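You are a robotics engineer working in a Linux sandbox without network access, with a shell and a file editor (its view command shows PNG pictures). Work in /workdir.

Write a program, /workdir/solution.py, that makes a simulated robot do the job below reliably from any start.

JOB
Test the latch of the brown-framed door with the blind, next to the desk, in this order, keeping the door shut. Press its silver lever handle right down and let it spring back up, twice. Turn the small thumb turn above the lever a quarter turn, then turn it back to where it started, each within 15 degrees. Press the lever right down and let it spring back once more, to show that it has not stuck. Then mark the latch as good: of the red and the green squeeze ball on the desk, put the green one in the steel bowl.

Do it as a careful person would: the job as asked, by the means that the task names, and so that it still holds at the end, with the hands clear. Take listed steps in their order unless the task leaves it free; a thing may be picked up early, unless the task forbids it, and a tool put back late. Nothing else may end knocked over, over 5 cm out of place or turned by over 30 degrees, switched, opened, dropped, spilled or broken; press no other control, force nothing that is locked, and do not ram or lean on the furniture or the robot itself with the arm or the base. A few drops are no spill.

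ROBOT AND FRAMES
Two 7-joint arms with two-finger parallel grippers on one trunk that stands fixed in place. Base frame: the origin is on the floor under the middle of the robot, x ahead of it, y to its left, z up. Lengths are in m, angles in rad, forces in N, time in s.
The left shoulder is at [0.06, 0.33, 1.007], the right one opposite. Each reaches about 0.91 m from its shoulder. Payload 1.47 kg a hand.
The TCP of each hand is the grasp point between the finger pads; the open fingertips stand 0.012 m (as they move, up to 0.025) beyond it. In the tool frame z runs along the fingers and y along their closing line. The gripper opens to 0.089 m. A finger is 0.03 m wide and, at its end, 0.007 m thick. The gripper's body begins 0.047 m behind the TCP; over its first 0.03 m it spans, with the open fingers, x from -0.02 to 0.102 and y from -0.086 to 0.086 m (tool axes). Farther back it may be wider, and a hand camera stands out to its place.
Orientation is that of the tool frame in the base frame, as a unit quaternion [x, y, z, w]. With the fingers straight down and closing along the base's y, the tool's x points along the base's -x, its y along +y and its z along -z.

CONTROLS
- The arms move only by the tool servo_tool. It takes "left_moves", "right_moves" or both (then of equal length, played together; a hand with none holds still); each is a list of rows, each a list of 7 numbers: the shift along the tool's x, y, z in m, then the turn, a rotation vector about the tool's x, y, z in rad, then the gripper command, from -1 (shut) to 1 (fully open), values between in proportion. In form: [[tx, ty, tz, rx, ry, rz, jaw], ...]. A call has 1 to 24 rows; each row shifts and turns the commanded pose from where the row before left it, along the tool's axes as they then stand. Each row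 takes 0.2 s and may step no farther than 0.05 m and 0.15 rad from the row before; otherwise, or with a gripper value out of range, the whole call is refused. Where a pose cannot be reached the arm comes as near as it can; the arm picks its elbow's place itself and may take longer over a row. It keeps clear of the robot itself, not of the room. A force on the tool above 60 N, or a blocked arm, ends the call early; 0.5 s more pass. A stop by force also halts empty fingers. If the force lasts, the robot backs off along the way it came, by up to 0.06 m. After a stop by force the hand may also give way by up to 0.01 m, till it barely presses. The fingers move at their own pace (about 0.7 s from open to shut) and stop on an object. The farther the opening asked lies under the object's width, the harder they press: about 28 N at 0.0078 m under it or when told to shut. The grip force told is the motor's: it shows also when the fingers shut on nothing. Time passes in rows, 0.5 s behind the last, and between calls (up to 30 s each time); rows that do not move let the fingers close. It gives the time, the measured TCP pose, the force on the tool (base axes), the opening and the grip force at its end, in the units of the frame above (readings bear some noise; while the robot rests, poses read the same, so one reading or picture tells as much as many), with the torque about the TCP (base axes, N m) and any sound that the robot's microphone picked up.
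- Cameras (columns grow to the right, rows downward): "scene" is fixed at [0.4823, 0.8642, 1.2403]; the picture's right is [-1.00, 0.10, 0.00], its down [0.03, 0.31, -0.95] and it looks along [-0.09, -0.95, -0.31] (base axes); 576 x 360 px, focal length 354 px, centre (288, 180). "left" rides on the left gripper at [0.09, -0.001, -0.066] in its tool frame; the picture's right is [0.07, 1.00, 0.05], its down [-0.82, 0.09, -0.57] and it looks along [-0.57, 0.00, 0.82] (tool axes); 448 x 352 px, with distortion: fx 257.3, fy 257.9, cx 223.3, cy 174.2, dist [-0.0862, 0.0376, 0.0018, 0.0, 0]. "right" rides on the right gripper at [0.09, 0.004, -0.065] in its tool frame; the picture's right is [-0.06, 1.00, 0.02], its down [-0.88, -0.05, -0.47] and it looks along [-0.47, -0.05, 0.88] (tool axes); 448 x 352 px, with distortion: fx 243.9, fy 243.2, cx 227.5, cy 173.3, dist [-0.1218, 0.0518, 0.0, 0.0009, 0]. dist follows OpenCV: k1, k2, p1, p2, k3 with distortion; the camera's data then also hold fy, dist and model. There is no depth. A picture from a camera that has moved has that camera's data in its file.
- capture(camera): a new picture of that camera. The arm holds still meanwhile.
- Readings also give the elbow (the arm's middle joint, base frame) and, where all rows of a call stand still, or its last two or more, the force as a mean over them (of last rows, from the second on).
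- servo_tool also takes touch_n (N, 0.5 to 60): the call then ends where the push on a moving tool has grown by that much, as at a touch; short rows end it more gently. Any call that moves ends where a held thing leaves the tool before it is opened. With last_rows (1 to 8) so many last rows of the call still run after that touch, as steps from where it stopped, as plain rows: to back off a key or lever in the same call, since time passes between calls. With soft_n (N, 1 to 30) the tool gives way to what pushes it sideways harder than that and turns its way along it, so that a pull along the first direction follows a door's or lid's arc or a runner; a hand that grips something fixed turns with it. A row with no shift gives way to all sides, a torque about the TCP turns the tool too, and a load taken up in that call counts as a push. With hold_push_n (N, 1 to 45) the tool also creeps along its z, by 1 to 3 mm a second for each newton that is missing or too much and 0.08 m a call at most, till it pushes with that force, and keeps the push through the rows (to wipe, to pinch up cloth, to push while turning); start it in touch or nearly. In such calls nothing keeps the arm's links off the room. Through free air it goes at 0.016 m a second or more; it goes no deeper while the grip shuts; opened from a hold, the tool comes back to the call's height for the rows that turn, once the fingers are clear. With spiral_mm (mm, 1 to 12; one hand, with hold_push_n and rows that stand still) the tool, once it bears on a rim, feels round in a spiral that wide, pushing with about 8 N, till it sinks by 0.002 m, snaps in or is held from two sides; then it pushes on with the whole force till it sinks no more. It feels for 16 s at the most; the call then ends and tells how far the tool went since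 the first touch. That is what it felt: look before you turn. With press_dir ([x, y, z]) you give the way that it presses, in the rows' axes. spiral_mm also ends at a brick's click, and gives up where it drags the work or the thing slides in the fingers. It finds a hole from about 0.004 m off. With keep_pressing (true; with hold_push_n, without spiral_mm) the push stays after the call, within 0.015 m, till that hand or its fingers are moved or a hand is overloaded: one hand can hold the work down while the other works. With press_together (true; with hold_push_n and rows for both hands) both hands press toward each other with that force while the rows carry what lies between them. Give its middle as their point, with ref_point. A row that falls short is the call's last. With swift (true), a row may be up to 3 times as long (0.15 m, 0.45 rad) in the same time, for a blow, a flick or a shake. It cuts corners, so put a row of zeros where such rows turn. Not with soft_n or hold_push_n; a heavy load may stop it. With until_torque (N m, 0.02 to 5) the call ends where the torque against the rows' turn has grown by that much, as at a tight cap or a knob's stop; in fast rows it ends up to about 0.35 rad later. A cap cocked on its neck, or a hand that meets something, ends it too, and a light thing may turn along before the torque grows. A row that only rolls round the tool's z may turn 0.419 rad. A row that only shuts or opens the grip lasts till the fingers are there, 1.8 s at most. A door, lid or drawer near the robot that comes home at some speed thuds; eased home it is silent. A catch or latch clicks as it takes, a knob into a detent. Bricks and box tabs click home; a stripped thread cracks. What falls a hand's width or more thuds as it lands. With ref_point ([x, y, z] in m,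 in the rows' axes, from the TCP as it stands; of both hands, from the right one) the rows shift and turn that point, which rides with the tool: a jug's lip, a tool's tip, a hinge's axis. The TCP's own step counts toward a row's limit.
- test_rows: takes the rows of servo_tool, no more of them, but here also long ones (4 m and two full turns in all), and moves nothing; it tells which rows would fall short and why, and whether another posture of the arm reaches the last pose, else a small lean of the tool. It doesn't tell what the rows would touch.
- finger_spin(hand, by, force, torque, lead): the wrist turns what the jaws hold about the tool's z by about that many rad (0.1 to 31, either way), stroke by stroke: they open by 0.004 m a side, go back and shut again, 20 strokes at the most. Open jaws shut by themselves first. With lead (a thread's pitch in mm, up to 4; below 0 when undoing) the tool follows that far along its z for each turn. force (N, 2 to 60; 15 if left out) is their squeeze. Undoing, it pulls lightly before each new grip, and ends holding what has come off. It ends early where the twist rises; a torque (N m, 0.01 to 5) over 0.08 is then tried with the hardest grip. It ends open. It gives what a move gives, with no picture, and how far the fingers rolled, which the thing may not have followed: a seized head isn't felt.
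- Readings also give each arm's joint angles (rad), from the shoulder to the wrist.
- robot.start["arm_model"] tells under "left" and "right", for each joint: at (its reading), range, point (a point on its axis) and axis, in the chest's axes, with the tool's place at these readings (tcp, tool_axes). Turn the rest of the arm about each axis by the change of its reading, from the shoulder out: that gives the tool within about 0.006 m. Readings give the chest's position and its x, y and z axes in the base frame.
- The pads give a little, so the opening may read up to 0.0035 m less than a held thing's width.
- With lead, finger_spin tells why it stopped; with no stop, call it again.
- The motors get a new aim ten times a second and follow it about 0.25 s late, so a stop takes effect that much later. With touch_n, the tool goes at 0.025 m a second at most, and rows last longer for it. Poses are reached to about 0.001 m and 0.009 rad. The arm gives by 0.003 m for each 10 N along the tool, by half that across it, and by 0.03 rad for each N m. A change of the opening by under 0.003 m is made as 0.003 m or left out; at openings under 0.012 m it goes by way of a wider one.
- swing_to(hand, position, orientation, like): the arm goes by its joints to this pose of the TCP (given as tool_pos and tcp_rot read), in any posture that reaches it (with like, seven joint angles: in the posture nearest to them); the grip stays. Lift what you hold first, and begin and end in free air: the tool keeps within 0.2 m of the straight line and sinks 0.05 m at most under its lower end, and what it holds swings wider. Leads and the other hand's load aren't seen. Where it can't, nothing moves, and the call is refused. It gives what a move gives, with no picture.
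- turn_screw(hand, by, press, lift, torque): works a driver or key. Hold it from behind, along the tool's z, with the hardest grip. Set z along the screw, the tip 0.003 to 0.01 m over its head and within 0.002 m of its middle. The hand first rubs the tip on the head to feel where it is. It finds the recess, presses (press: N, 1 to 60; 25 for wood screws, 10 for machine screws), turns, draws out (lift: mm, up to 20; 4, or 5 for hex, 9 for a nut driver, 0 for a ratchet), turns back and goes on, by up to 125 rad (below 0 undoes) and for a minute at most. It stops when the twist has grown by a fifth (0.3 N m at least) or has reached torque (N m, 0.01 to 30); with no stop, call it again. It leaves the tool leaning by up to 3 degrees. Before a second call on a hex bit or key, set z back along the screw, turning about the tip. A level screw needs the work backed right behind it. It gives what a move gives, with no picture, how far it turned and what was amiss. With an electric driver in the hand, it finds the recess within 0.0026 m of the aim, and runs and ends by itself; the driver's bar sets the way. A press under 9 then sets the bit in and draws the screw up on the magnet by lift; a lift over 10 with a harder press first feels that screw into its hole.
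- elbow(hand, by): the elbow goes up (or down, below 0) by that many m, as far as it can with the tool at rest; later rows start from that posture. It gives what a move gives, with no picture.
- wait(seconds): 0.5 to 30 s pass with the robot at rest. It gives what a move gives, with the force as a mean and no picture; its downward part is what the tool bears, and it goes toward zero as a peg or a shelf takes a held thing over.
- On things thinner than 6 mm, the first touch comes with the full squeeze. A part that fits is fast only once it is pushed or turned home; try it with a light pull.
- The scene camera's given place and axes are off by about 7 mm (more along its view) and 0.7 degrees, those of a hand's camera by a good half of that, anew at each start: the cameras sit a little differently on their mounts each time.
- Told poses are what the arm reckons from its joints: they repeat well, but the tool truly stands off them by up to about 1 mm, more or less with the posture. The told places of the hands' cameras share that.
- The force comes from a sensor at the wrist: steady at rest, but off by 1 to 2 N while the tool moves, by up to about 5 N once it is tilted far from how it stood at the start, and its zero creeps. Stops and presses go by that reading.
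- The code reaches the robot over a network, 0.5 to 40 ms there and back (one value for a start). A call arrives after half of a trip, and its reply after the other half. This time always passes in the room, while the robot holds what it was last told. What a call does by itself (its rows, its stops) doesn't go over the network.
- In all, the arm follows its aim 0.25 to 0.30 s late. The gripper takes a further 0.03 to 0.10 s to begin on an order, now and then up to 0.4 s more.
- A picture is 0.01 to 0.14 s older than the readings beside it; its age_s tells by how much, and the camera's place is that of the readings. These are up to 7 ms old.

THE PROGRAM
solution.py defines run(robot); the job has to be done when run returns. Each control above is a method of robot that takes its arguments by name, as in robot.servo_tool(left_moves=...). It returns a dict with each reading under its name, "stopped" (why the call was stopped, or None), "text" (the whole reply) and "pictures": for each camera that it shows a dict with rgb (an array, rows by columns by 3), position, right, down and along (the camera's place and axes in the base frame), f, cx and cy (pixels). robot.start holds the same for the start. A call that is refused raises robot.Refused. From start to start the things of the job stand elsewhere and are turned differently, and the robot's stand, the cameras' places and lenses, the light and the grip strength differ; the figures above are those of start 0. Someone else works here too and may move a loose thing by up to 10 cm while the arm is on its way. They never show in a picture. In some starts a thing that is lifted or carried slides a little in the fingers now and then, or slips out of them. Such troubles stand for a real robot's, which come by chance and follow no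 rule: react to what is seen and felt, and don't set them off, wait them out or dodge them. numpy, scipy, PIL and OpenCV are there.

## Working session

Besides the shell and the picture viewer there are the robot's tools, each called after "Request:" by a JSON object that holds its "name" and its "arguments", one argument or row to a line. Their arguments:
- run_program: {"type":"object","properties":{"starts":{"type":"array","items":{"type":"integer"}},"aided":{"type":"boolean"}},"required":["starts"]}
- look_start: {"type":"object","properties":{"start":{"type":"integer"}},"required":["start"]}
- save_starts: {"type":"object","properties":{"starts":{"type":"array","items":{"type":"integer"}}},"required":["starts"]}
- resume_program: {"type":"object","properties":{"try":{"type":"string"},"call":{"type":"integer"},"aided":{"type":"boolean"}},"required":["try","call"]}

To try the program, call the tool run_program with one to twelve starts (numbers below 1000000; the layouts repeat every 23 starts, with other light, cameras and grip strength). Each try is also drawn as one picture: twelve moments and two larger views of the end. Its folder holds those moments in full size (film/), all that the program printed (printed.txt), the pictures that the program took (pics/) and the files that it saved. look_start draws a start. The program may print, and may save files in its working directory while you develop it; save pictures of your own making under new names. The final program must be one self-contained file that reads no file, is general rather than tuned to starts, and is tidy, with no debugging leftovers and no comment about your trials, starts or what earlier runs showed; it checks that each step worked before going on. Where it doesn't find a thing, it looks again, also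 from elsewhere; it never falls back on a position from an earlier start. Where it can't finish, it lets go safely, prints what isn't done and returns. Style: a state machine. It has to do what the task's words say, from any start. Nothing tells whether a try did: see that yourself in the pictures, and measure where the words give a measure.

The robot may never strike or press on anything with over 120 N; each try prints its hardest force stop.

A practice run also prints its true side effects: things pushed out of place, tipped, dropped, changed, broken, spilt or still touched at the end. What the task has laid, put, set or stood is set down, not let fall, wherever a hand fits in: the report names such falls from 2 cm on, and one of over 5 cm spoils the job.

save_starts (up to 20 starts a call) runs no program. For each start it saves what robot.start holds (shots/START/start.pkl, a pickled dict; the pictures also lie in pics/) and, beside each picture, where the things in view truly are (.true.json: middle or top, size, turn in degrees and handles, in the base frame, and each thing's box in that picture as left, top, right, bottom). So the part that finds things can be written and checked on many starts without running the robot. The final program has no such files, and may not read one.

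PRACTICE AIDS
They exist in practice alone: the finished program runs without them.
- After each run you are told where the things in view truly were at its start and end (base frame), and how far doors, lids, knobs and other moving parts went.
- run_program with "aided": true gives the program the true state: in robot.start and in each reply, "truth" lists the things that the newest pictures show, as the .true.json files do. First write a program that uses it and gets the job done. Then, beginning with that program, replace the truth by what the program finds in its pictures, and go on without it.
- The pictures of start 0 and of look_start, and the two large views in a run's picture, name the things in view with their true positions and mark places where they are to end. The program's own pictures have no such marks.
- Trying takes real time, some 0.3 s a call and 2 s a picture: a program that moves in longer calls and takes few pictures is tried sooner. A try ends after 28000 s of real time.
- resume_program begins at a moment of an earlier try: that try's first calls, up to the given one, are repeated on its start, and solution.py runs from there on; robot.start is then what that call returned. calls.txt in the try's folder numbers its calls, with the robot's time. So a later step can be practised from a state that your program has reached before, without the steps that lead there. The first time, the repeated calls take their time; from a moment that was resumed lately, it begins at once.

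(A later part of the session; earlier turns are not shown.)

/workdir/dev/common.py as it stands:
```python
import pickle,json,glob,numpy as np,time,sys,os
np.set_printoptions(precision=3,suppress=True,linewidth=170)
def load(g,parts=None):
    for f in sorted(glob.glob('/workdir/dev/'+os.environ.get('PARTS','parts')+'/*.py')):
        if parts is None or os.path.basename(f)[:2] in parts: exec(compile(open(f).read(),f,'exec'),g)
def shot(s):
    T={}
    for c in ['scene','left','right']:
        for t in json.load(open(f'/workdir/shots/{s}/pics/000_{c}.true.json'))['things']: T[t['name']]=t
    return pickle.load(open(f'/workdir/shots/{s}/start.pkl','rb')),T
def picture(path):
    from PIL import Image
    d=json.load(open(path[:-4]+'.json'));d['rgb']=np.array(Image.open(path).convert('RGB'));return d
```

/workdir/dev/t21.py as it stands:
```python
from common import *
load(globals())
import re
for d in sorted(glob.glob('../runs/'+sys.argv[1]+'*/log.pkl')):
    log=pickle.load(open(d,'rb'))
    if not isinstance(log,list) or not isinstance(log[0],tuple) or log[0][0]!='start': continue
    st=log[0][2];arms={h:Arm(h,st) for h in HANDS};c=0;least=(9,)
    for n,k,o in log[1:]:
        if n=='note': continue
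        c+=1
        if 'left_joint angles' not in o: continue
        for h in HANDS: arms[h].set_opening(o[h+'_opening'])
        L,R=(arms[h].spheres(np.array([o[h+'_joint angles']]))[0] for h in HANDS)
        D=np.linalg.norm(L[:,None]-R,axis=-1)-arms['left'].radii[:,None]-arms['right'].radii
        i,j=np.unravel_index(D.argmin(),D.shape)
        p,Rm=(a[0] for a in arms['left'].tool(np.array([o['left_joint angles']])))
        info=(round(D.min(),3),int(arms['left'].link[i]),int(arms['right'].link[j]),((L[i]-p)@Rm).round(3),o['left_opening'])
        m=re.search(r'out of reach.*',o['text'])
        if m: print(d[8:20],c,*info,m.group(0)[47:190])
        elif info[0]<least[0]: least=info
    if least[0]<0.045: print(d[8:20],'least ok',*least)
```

Request:
{"name": "run_program", "arguments": {
  "starts": [43,66,89,131,154,59,105,96]
}}

```text
start 43: the program ran to its end; ended at 233 s after 181 calls; force stops 0; side effects: none; picture: runs/035_start43/film.png
truly, at the start (base frame, m): courtyard door lever middle [0.293, -0.398, 1.007], turned to -0.0 degrees (shut 0.0, open 40.0); courtyard door thumb turn middle [0.372, -0.399, 1.071], turned to -0.0 degrees (shut 0.0, open 90.0); green squeeze ball middle [0.356, 0.216, 0.77]; steel finger bath bowl middle [0.599, 0.067, 0.767], turned -52.0 degrees; courtyard door middle [0.138, -0.612, 1.095], turned to 0.0 degrees (shut 0.0, open 80.0)
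truly, at the end (base frame, m): courtyard door lever middle [0.293, -0.398, 1.007], turned to -0.0 degrees (shut 0.0, open 40.0); courtyard door thumb turn middle [0.372, -0.399, 1.071], turned to -0.0 degrees (shut 0.0, open 90.0); green squeeze ball middle [0.603, 0.064, 0.774]; steel finger bath bowl middle [0.6, 0.067, 0.767], turned -52.0 degrees; red squeeze ball middle [0.466, 0.316, 0.77]; courtyard door middle [0.138, -0.612, 1.095], turned to -0.0 degrees (shut 0.0, open 80.0)
truly, parts that move: courtyard door lever turns from 0 (shut) to 40 (open) degrees: -0 at the start, -0 to 40 on the way, -0 at the end; courtyard door thumb turn turns from 0 (shut) to 90 (open) degrees: -0 at the start, -0 to 89 on the way, -0 at the end; courtyard door turns from 0 (shut) to 80 (open) degrees: 0 at the start, 0 to 0 on the way, -0 at the end; right desk drawer slides from 0 (shut) to 312 (open) mm: 0 at the start, 0 to 0 on the way, 0 at the end
rough Thing(centre=array([ 0.34764291, -0.39884774,  1.07288296]), size=np.float64(0.06343310252639324)) -48.25
Thumb turn at [ 0.348  -0.4169  1.0681]; the door faces -48.3 degrees.
The lever is seen level (1 degrees).
The thumb turn is seen at -1 degrees.
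felt -0.0108
First press of the lever: stop felt, after 41 degrees and 15 N.
The lever is seen level (0 degrees).
Second press of the lever: stop felt, after 41 degrees and 16 N.
The lever is seen level (-1 degrees).
touch 0.000848298107426047
Quarter turn of the thumb turn: turned by 89 degrees.
The thumb turn is seen at 0 degrees.
Turning the thumb turn back: seen 1 degrees from where it started.
Last press of the lever: stop felt, after 41 degrees and 13 N.
The lever is seen level (-1 degrees).
Green ball at [0.357 0.211 0.772], bowl's rim at [0.593 0.068 0.791].
grip 0.044 3.5
lowered 0.0024
Done: the latch is tested and the green ball lies in the bowl.

start 66: the program ran to its end; ended at 251 s after 191 calls; force stops 0; side effects: none; picture: runs/035_start66/film.png
truly, at the start (base frame, m): courtyard door lever middle [0.293, -0.398, 1.007], turned to -0.0 degrees (shut 0.0, open 40.0); courtyard door thumb turn middle [0.372, -0.399, 1.071], turned to -0.0 degrees (shut 0.0, open 90.0); green squeeze ball middle [0.356, 0.216, 0.77]; steel finger bath bowl middle [0.599, 0.067, 0.767], turned -52.0 degrees; courtyard door middle [0.138, -0.612, 1.095], turned to 0.0 degrees (shut 0.0, open 80.0)
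truly, at the end (base frame, m): courtyard door lever middle [0.293, -0.398, 1.007], turned to -0.0 degrees (shut 0.0, open 40.0); courtyard door thumb turn middle [0.372, -0.399, 1.071], turned to -0.0 degrees (shut 0.0, open 90.0); green squeeze ball middle [0.599, 0.066, 0.774]; steel finger bath bowl middle [0.599, 0.067, 0.767], turned -52.0 degrees; red squeeze ball middle [0.466, 0.316, 0.77]
truly, parts that move: courtyard door lever turns from 0 (shut) to 40 (open) degrees: -0 at the start, -0 to 40 on the way, -0 at the end; courtyard door thumb turn turns from 0 (shut) to 90 (open) degrees: -0 at the start, -0 to 89.2 on the way, -0 at the end; courtyard door turns from 0 (shut) to 80 (open) degrees: 0 at the start, 0 to 0 on the way, -0 at the end; right desk drawer slides from 0 (shut) to 312 (open) mm: 0 at the start, 0 to 0 on the way, 0 at the end; laptop lid turns from 0 (shut) to 115 (open) degrees: -0 at the start, -0 to -0 on the way, -0 at the end
rough Thing(centre=array([ 0.34369389, -0.40111049,  1.07149064]), size=np.float64(0.06417695136992696)) -48.25
Thumb turn at [ 0.3431 -0.4032  1.0693]; the door faces -48.1 degrees.
The lever is seen level (1 degrees).
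The thumb turn is seen at -1 degrees.
felt 0.0028
First press of the lever: stop felt, after 40 degrees and 28 N.
The lever is seen level (0 degrees).
Second press of the lever: stop felt, after 40 degrees and 31 N.
The lever is seen level (1 degrees).
touch 0.0010822348978982974
Quarter turn of the thumb turn: turned by 89 degrees.
The thumb turn is seen at 0 degrees.
Turning the thumb turn back: seen 1 degrees from where it started.
Last press of the lever: stop felt, after 40 degrees and 27 N.
The lever is seen level (1 degrees).
Green ball at [0.354 0.218 0.771], bowl's rim at [0.594 0.072 0.792].
grip 0.0432 3.6
lowered 0.0019
Done: the latch is tested and the green ball lies in the bowl.

start 89: the program ran to its end; ended at 254 s after 193 calls; force stops 0; side effects: none; picture: runs/035_start89/film.png
truly, at the start (base frame, m): courtyard door lever middle [0.293, -0.398, 1.007], turned to -0.0 degrees (shut 0.0, open 40.0); courtyard door thumb turn middle [0.372, -0.399, 1.071], turned to -0.0 degrees (shut 0.0, open 90.0); green squeeze ball middle [0.356, 0.216, 0.77]; steel finger bath bowl middle [0.599, 0.067, 0.767], turned -52.0 degrees; courtyard door middle [0.138, -0.612, 1.095], turned to 0.0 degrees (shut 0.0, open 80.0)
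truly, at the end (base frame, m): green squeeze ball middle [0.599, 0.064, 0.774]; steel finger bath bowl middle [0.599, 0.067, 0.767], turned -52.0 degrees; red squeeze ball middle [0.466, 0.316, 0.77]; right desk drawer middle [0.529, 0.344, 0.667], slid to 0.0 (shut 0.0, open 0.312)
truly, parts that move: courtyard door lever turns from 0 (shut) to 40 (open) degrees: -0 at the start, -0 to 40 on the way, -0 at the end; courtyard door thumb turn turns from 0 (shut) to 90 (open) degrees: -0 at the start, -0 to 89.7 on the way, 0.2 at the end; courtyard door turns from 0 (shut) to 80 (open) degrees: 0 at the start, 0 to 0.1 on the way, -0 at the end; right desk drawer slides from 0 (shut) to 312 (open) mm: 0 at the start, 0 to 0 on the way, 0 at the end
rough Thing(centre=array([ 0.34398719, -0.39968334,  1.07418881]), size=np.float64(0.06617903897168377)) -48.00000000000001
Thumb turn at [ 0.3421 -0.3953  1.0708]; the door faces -48.3 degrees.
The lever is seen level (1 degrees).
The thumb turn is seen at 0 degrees.
felt 0.0105
First press of the lever: stop felt, after 39 degrees and 32 N.
The lever is seen level (-1 degrees).
Second press of the lever: stop felt, after 40 degrees and 32 N.
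The lever is seen level (-2 degrees).
touch 0.0005192721869917395
Quarter turn of the thumb turn: turned by 90 degrees.
The thumb turn is seen at 0 degrees.
Turning the thumb turn back: seen 0 degrees from where it started.
Last press of the lever: stop felt, after 39 degrees and 33 N.
The lever is seen level (-1 degrees).
Green ball at [0.351 0.221 0.776], bowl's rim at [0.595 0.073 0.795].
grip 0.0435 3.1
lowered 0.0011
Done: the latch is tested and the green ball lies in the bowl.

start 131: the program ran to its end; ended at 254 s after 205 calls; force stops 0; side effects: none; picture: runs/035_start131/film.png
truly, at the start (base frame, m): courtyard door lever middle [0.283, -0.402, 1.014], turned to -0.0 degrees (shut 0.0, open 40.0); courtyard door thumb turn middle [0.362, -0.401, 1.078], turned to -0.0 degrees (shut 0.0, open 90.0); green squeeze ball middle [0.336, 0.212, 0.771]; steel finger bath bowl middle [0.5, 0.17, 0.768], turned 34.0 degrees; courtyard door middle [0.132, -0.618, 1.103], turned to 0.0 degrees (shut 0.0, open 80.0)
truly, at the end (base frame, m): courtyard door lever middle [0.283, -0.402, 1.014], turned to -0.0 degrees (shut 0.0, open 40.0); courtyard door thumb turn middle [0.362, -0.401, 1.078], turned to -0.0 degrees (shut 0.0, open 90.0); green squeeze ball middle [0.503, 0.168, 0.775]; steel finger bath bowl middle [0.5, 0.17, 0.768], turned 34.0 degrees; red squeeze ball middle [0.445, 0.313, 0.771]; right desk drawer middle [0.507, 0.343, 0.666], slid to 0.0 (shut 0.0, open 0.312); courtyard door middle [0.132, -0.618, 1.103], turned to 0.0 degrees (shut 0.0, open 80.0)
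truly, parts that move: courtyard door lever turns from 0 (shut) to 40 (open) degrees: -0 at the start, -0 to 40 on the way, -0 at the end; courtyard door thumb turn turns from 0 (shut) to 90 (open) degrees: -0 at the start, -0 to 89.1 on the way, -0 at the end; courtyard door turns from 0 (shut) to 80 (open) degrees: 0 at the start, 0 to 0 on the way, 0 at the end; right desk drawer slides from 0 (shut) to 312 (open) mm: 0 at the start, 0 to 0 on the way, 0 at the end
rough Thing(centre=array([ 0.33339668, -0.40613141,  1.07973662]), size=np.float64(0.06677379269900431)) -47.0
Thumb turn at [ 0.3338 -0.4047  1.0792]; the door faces -47.3 degrees.
The lever is seen level (1 degrees).
The thumb turn is seen at -1 degrees.
felt 0.0047
First press of the lever: stop felt, after 40 degrees and 9 N.
The lever is seen level (-3 degrees).
Second press of the lever: stop felt, after 40 degrees and 10 N.
The lever is seen level (-2 degrees).
touch 0.0005935034242585536
Quarter turn of the thumb turn: turned by 89 degrees.
The thumb turn is seen at 0 degrees.
Turning the thumb turn back: seen 1 degrees from where it started.
Last press of the lever: stop felt, after 40 degrees and 9 N.
The lever is seen level (-2 degrees).
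Green ball at [0.331 0.209 0.775], bowl's rim at [0.496 0.166 0.796].
grip 0.044 3.7
lowered 0.0009
Done: the latch is tested and the green ball lies in the bowl.

start 154: the program ran to its end; ended at 255 s after 206 calls; force stops 0; side effects: none; picture: runs/035_start154/film.png
truly, at the start (base frame, m): courtyard door lever middle [0.283, -0.402, 1.014], turned to -0.0 degrees (shut 0.0, open 40.0); courtyard door thumb turn middle [0.362, -0.401, 1.078], turned to -0.0 degrees (shut 0.0, open 90.0); green squeeze ball middle [0.336, 0.212, 0.771]; steel finger bath bowl middle [0.5, 0.17, 0.768], turned 34.0 degrees; courtyard door middle [0.132, -0.618, 1.103], turned to 0.0 degrees (shut 0.0, open 80.0)
truly, at the end (base frame, m): green squeeze ball middle [0.504, 0.166, 0.775]; steel finger bath bowl middle [0.5, 0.17, 0.768], turned 34.0 degrees; red squeeze ball middle [0.445, 0.313, 0.771]; right desk drawer middle [0.507, 0.343, 0.666], slid to 0.0 (shut 0.0, open 0.312)
truly, parts that move: courtyard door lever turns from 0 (shut) to 40 (open) degrees: -0 at the start, -0 to 40 on the way, -0 at the end; courtyard door thumb turn turns from 0 (shut) to 90 (open) degrees: -0 at the start, -0 to 89.8 on the way, 0.1 at the end; courtyard door turns from 0 (shut) to 80 (open) degrees: 0 at the start, 0 to 0 on the way, -0 at the end; right desk drawer slides from 0 (shut) to 312 (open) mm: 0 at the start, 0 to 0 on the way, 0 at the end; laptop lid turns from 0 (shut) to 115 (open) degrees: -0 at the start, -0 to -0 on the way, -0 at the end
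rough Thing(centre=array([ 0.33739804, -0.40219463,  1.08230375]), size=np.float64(0.06472950392543302)) -46.75
Thumb turn at [ 0.3352 -0.4076  1.0786]; the door faces -47.3 degrees.
The lever is seen level (1 degrees).
The thumb turn is seen at 0 degrees.
felt 0.0017
First press of the lever: stop felt, after 40 degrees and 19 N.
The lever is seen level (1 degrees).
Second press of the lever: stop felt, after 40 degrees and 23 N.
The lever is seen level (-1 degrees).
touch 0.0004190996859171489
Quarter turn of the thumb turn: turned by 90 degrees.
The thumb turn is seen at 1 degrees.
Turning the thumb turn back: seen 1 degrees from where it started.
Last press of the lever: stop felt, after 40 degrees and 24 N.
The lever is seen level (0 degrees).
Green ball at [0.334 0.214 0.775], bowl's rim at [0.498 0.172 0.796].
grip 0.0436 3.7
lowered 0.0025
Done: the latch is tested and the green ball lies in the bowl.

start 59: the program ran to its end; ended at 208 s after 164 calls; force stops 0; side effects: none; picture: runs/035_start59/film.png
truly, at the start (base frame, m): courtyard door lever middle [0.31, -0.482, 1.196], turned to -0.0 degrees (shut 0.0, open 40.0); courtyard door thumb turn middle [0.401, -0.479, 1.272], turned to -0.0 degrees (shut 0.0, open 90.0); green squeeze ball middle [0.359, 0.227, 0.909]; steel finger bath bowl middle [0.466, 0.107, 0.909], turned 122.0 degrees; red squeeze ball middle [0.483, 0.345, 0.909]
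truly, at the end (base frame, m): courtyard door lever middle [0.31, -0.482, 1.196], turned to -0.0 degrees (shut 0.0, open 40.0); green squeeze ball middle [0.468, 0.103, 0.914]; steel finger bath bowl middle [0.466, 0.107, 0.909], turned 122.0 degrees; red squeeze ball middle [0.483, 0.345, 0.909]; courtyard door middle [0.14, -0.734, 1.301], turned to -0.0 degrees (shut 0.0, open 80.0)
truly, parts that move: courtyard door lever turns from 0 (shut) to 40 (open) degrees: -0 at the start, -0 to 40 on the way, -0 at the end; courtyard door thumb turn turns from 0 (shut) to 90 (open) degrees: -0 at the start, -0 to 90 on the way, -0 at the end; courtyard door turns from 0 (shut) to 80 (open) degrees: 0 at the start, 0 to 0 on the way, -0 at the end; right desk drawer slides from 0 (shut) to 359 (open) mm: -0 at the start, -0 to -0 on the way, -0 at the end
rough Thing(centre=array([ 0.3669215 , -0.47897344,  1.27290465]), size=np.float64(0.07965034113409179)) -46.0
Thumb turn at [ 0.3676 -0.484   1.2719]; the door faces -46.3 degrees.
The lever is seen level (0 degrees).
The thumb turn is seen at 0 degrees.
felt 0.0051
First press of the lever: stop felt, after 41 degrees and 18 N.
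The lever is seen level (1 degrees).
Second press of the lever: stop felt, after 41 degrees and 16 N.
The lever is seen level (0 degrees).
touch 0.0013349849068413132
Quarter turn of the thumb turn: turned by 90 degrees.
The thumb turn is seen at 0 degrees.
Turning the thumb turn back: seen 0 degrees from where it started.
Last press of the lever: stop felt, after 41 degrees and 13 N.
The lever is seen level (0 degrees).
Green ball at [0.357 0.228 0.908], bowl's rim at [0.466 0.108 0.935].
grip 0.0536 3.4
lowered 0.004
Done: the latch is tested and the green ball lies in the bowl.

start 105: the program ran to its end; ended at 252 s after 182 calls; force stops 0; side effects: none; picture: runs/035_start105/film.png
truly, at the start (base frame, m): courtyard door lever middle [0.31, -0.482, 1.196], turned to -0.0 degrees (shut 0.0, open 40.0); courtyard door thumb turn middle [0.401, -0.479, 1.272], turned to -0.0 degrees (shut 0.0, open 90.0); green squeeze ball middle [0.359, 0.227, 0.909]; steel finger bath bowl middle [0.466, 0.107, 0.909], turned 122.0 degrees; red squeeze ball middle [0.483, 0.345, 0.909]
truly, at the end (base frame, m): courtyard door lever middle [0.31, -0.482, 1.196], turned to -0.0 degrees (shut 0.0, open 40.0); green squeeze ball middle [0.469, 0.106, 0.914]; steel finger bath bowl middle [0.466, 0.107, 0.909], turned 122.0 degrees; red squeeze ball middle [0.483, 0.345, 0.909]; right desk drawer middle [0.553, 0.381, 0.786], slid to -0.0 (shut 0.0, open 0.359)
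truly, parts that move: courtyard door lever turns from 0 (shut) to 40 (open) degrees: -0 at the start, -0 to 40 on the way, -0 at the end; courtyard door thumb turn turns from 0 (shut) to 90 (open) degrees: -0 at the start, -0 to 90 on the way, -0 at the end; courtyard door turns from 0 (shut) to 80 (open) degrees: 0 at the start, 0 to 0.1 on the way, -0 at the end; right desk drawer slides from 0 (shut) to 359 (open) mm: -0 at the start, -0 to -0 on the way, -0 at the end
rough Thing(centre=array([ 0.37178568, -0.49167885,  1.26625343]), size=np.float64(0.07633421116334564)) -46.5
Thumb turn at [ 0.3743 -0.4915  1.272 ]; the door faces -46.5 degrees.
The lever is seen level (1 degrees).
The thumb turn is seen at 0 degrees.
felt -0.004
First press of the lever: stop felt, after 40 degrees and 14 N.
The lever is seen level (-1 degrees).
Second press of the lever: stop felt, after 40 degrees and 16 N.
The lever is seen level (0 degrees).
touch -3.0238133964620065e-05
Quarter turn of the thumb turn: turned by 90 degrees.
The thumb turn is seen at 0 degrees.
Turning the thumb turn back: seen 0 degrees from where it started.
Last press of the lever: stop felt, after 40 degrees and 10 N.
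The lever is seen level (-1 degrees).
Green ball at [0.361 0.226 0.911], bowl's rim at [0.467 0.107 0.938].
grip 0.0519 4.3
lowered 0.003
Done: the latch is tested and the green ball lies in the bowl.

start 96: the program ran to its end; ended at 225 s after 175 calls; force stops 0; side effects: none; picture: runs/035_start96/film.png
truly, at the start (base frame, m): courtyard door lever middle [0.265, -0.444, 1.147], turned to -0.0 degrees (shut 0.0, open 40.0); courtyard door thumb turn middle [0.355, -0.45, 1.221], turned to -0.0 degrees (shut 0.0, open 90.0); green squeeze ball middle [0.381, 0.251, 0.872]; steel finger bath bowl middle [0.687, 0.014, 0.869], turned 52.0 degrees; red squeeze ball middle [0.514, 0.356, 0.872]
truly, at the end (base frame, m): courtyard door lever middle [0.265, -0.444, 1.147], turned to -0.0 degrees (shut 0.0, open 40.0); courtyard door thumb turn middle [0.355, -0.45, 1.221], turned to 0.1 degrees (shut 0.0, open 90.0); green squeeze ball middle [0.69, 0.011, 0.877]; steel finger bath bowl middle [0.687, 0.014, 0.869], turned 52.0 degrees; red squeeze ball middle [0.514, 0.356, 0.872]
truly, parts that move: courtyard door lever turns from 0 (shut) to 40 (open) degrees: -0 at the start, -0 to 40 on the way, -0 at the end; courtyard door thumb turn turns from 0 (shut) to 90 (open) degrees: -0 at the start, -0 to 90 on the way, 0.1 at the end; courtyard door turns from 0 (shut) to 80 (open) degrees: 0 at the start, 0 to 0.1 on the way, -0 at the end; right desk drawer slides from 0 (shut) to 356 (open) mm: -0 at the start, -0 to -0 on the way, -0 at the end
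rough Thing(centre=array([ 0.32781185, -0.4532352 ,  1.22107529]), size=np.float64(0.07364733936680158)) -51.5
Thumb turn at [ 0.3292 -0.461   1.22  ]; the door faces -52.3 degrees.
The lever is seen level (1 degrees).
The thumb turn is seen at 0 degrees.
felt -0.0066
First press of the lever: stop felt, after 41 degrees and 11 N.
The lever is seen level (-2 degrees).
Second press of the lever: stop felt, after 40 degrees and 12 N.
The lever is seen level (-2 degrees).
touch 0.00042038429187089414
Quarter turn of the thumb turn: turned by 90 degrees.
The thumb turn is seen at 0 degrees.
Turning the thumb turn back: seen 0 degrees from where it started.
Last press of the lever: stop felt, after 40 degrees and 15 N.
The lever is seen level (-1 degrees).
Green ball at [0.384 0.248 0.875], bowl's rim at [0.687 0.012 0.893].
grip 0.052 4.1
lowered 0.0016
Done: the latch is tested and the green ball lies in the bowl.
```

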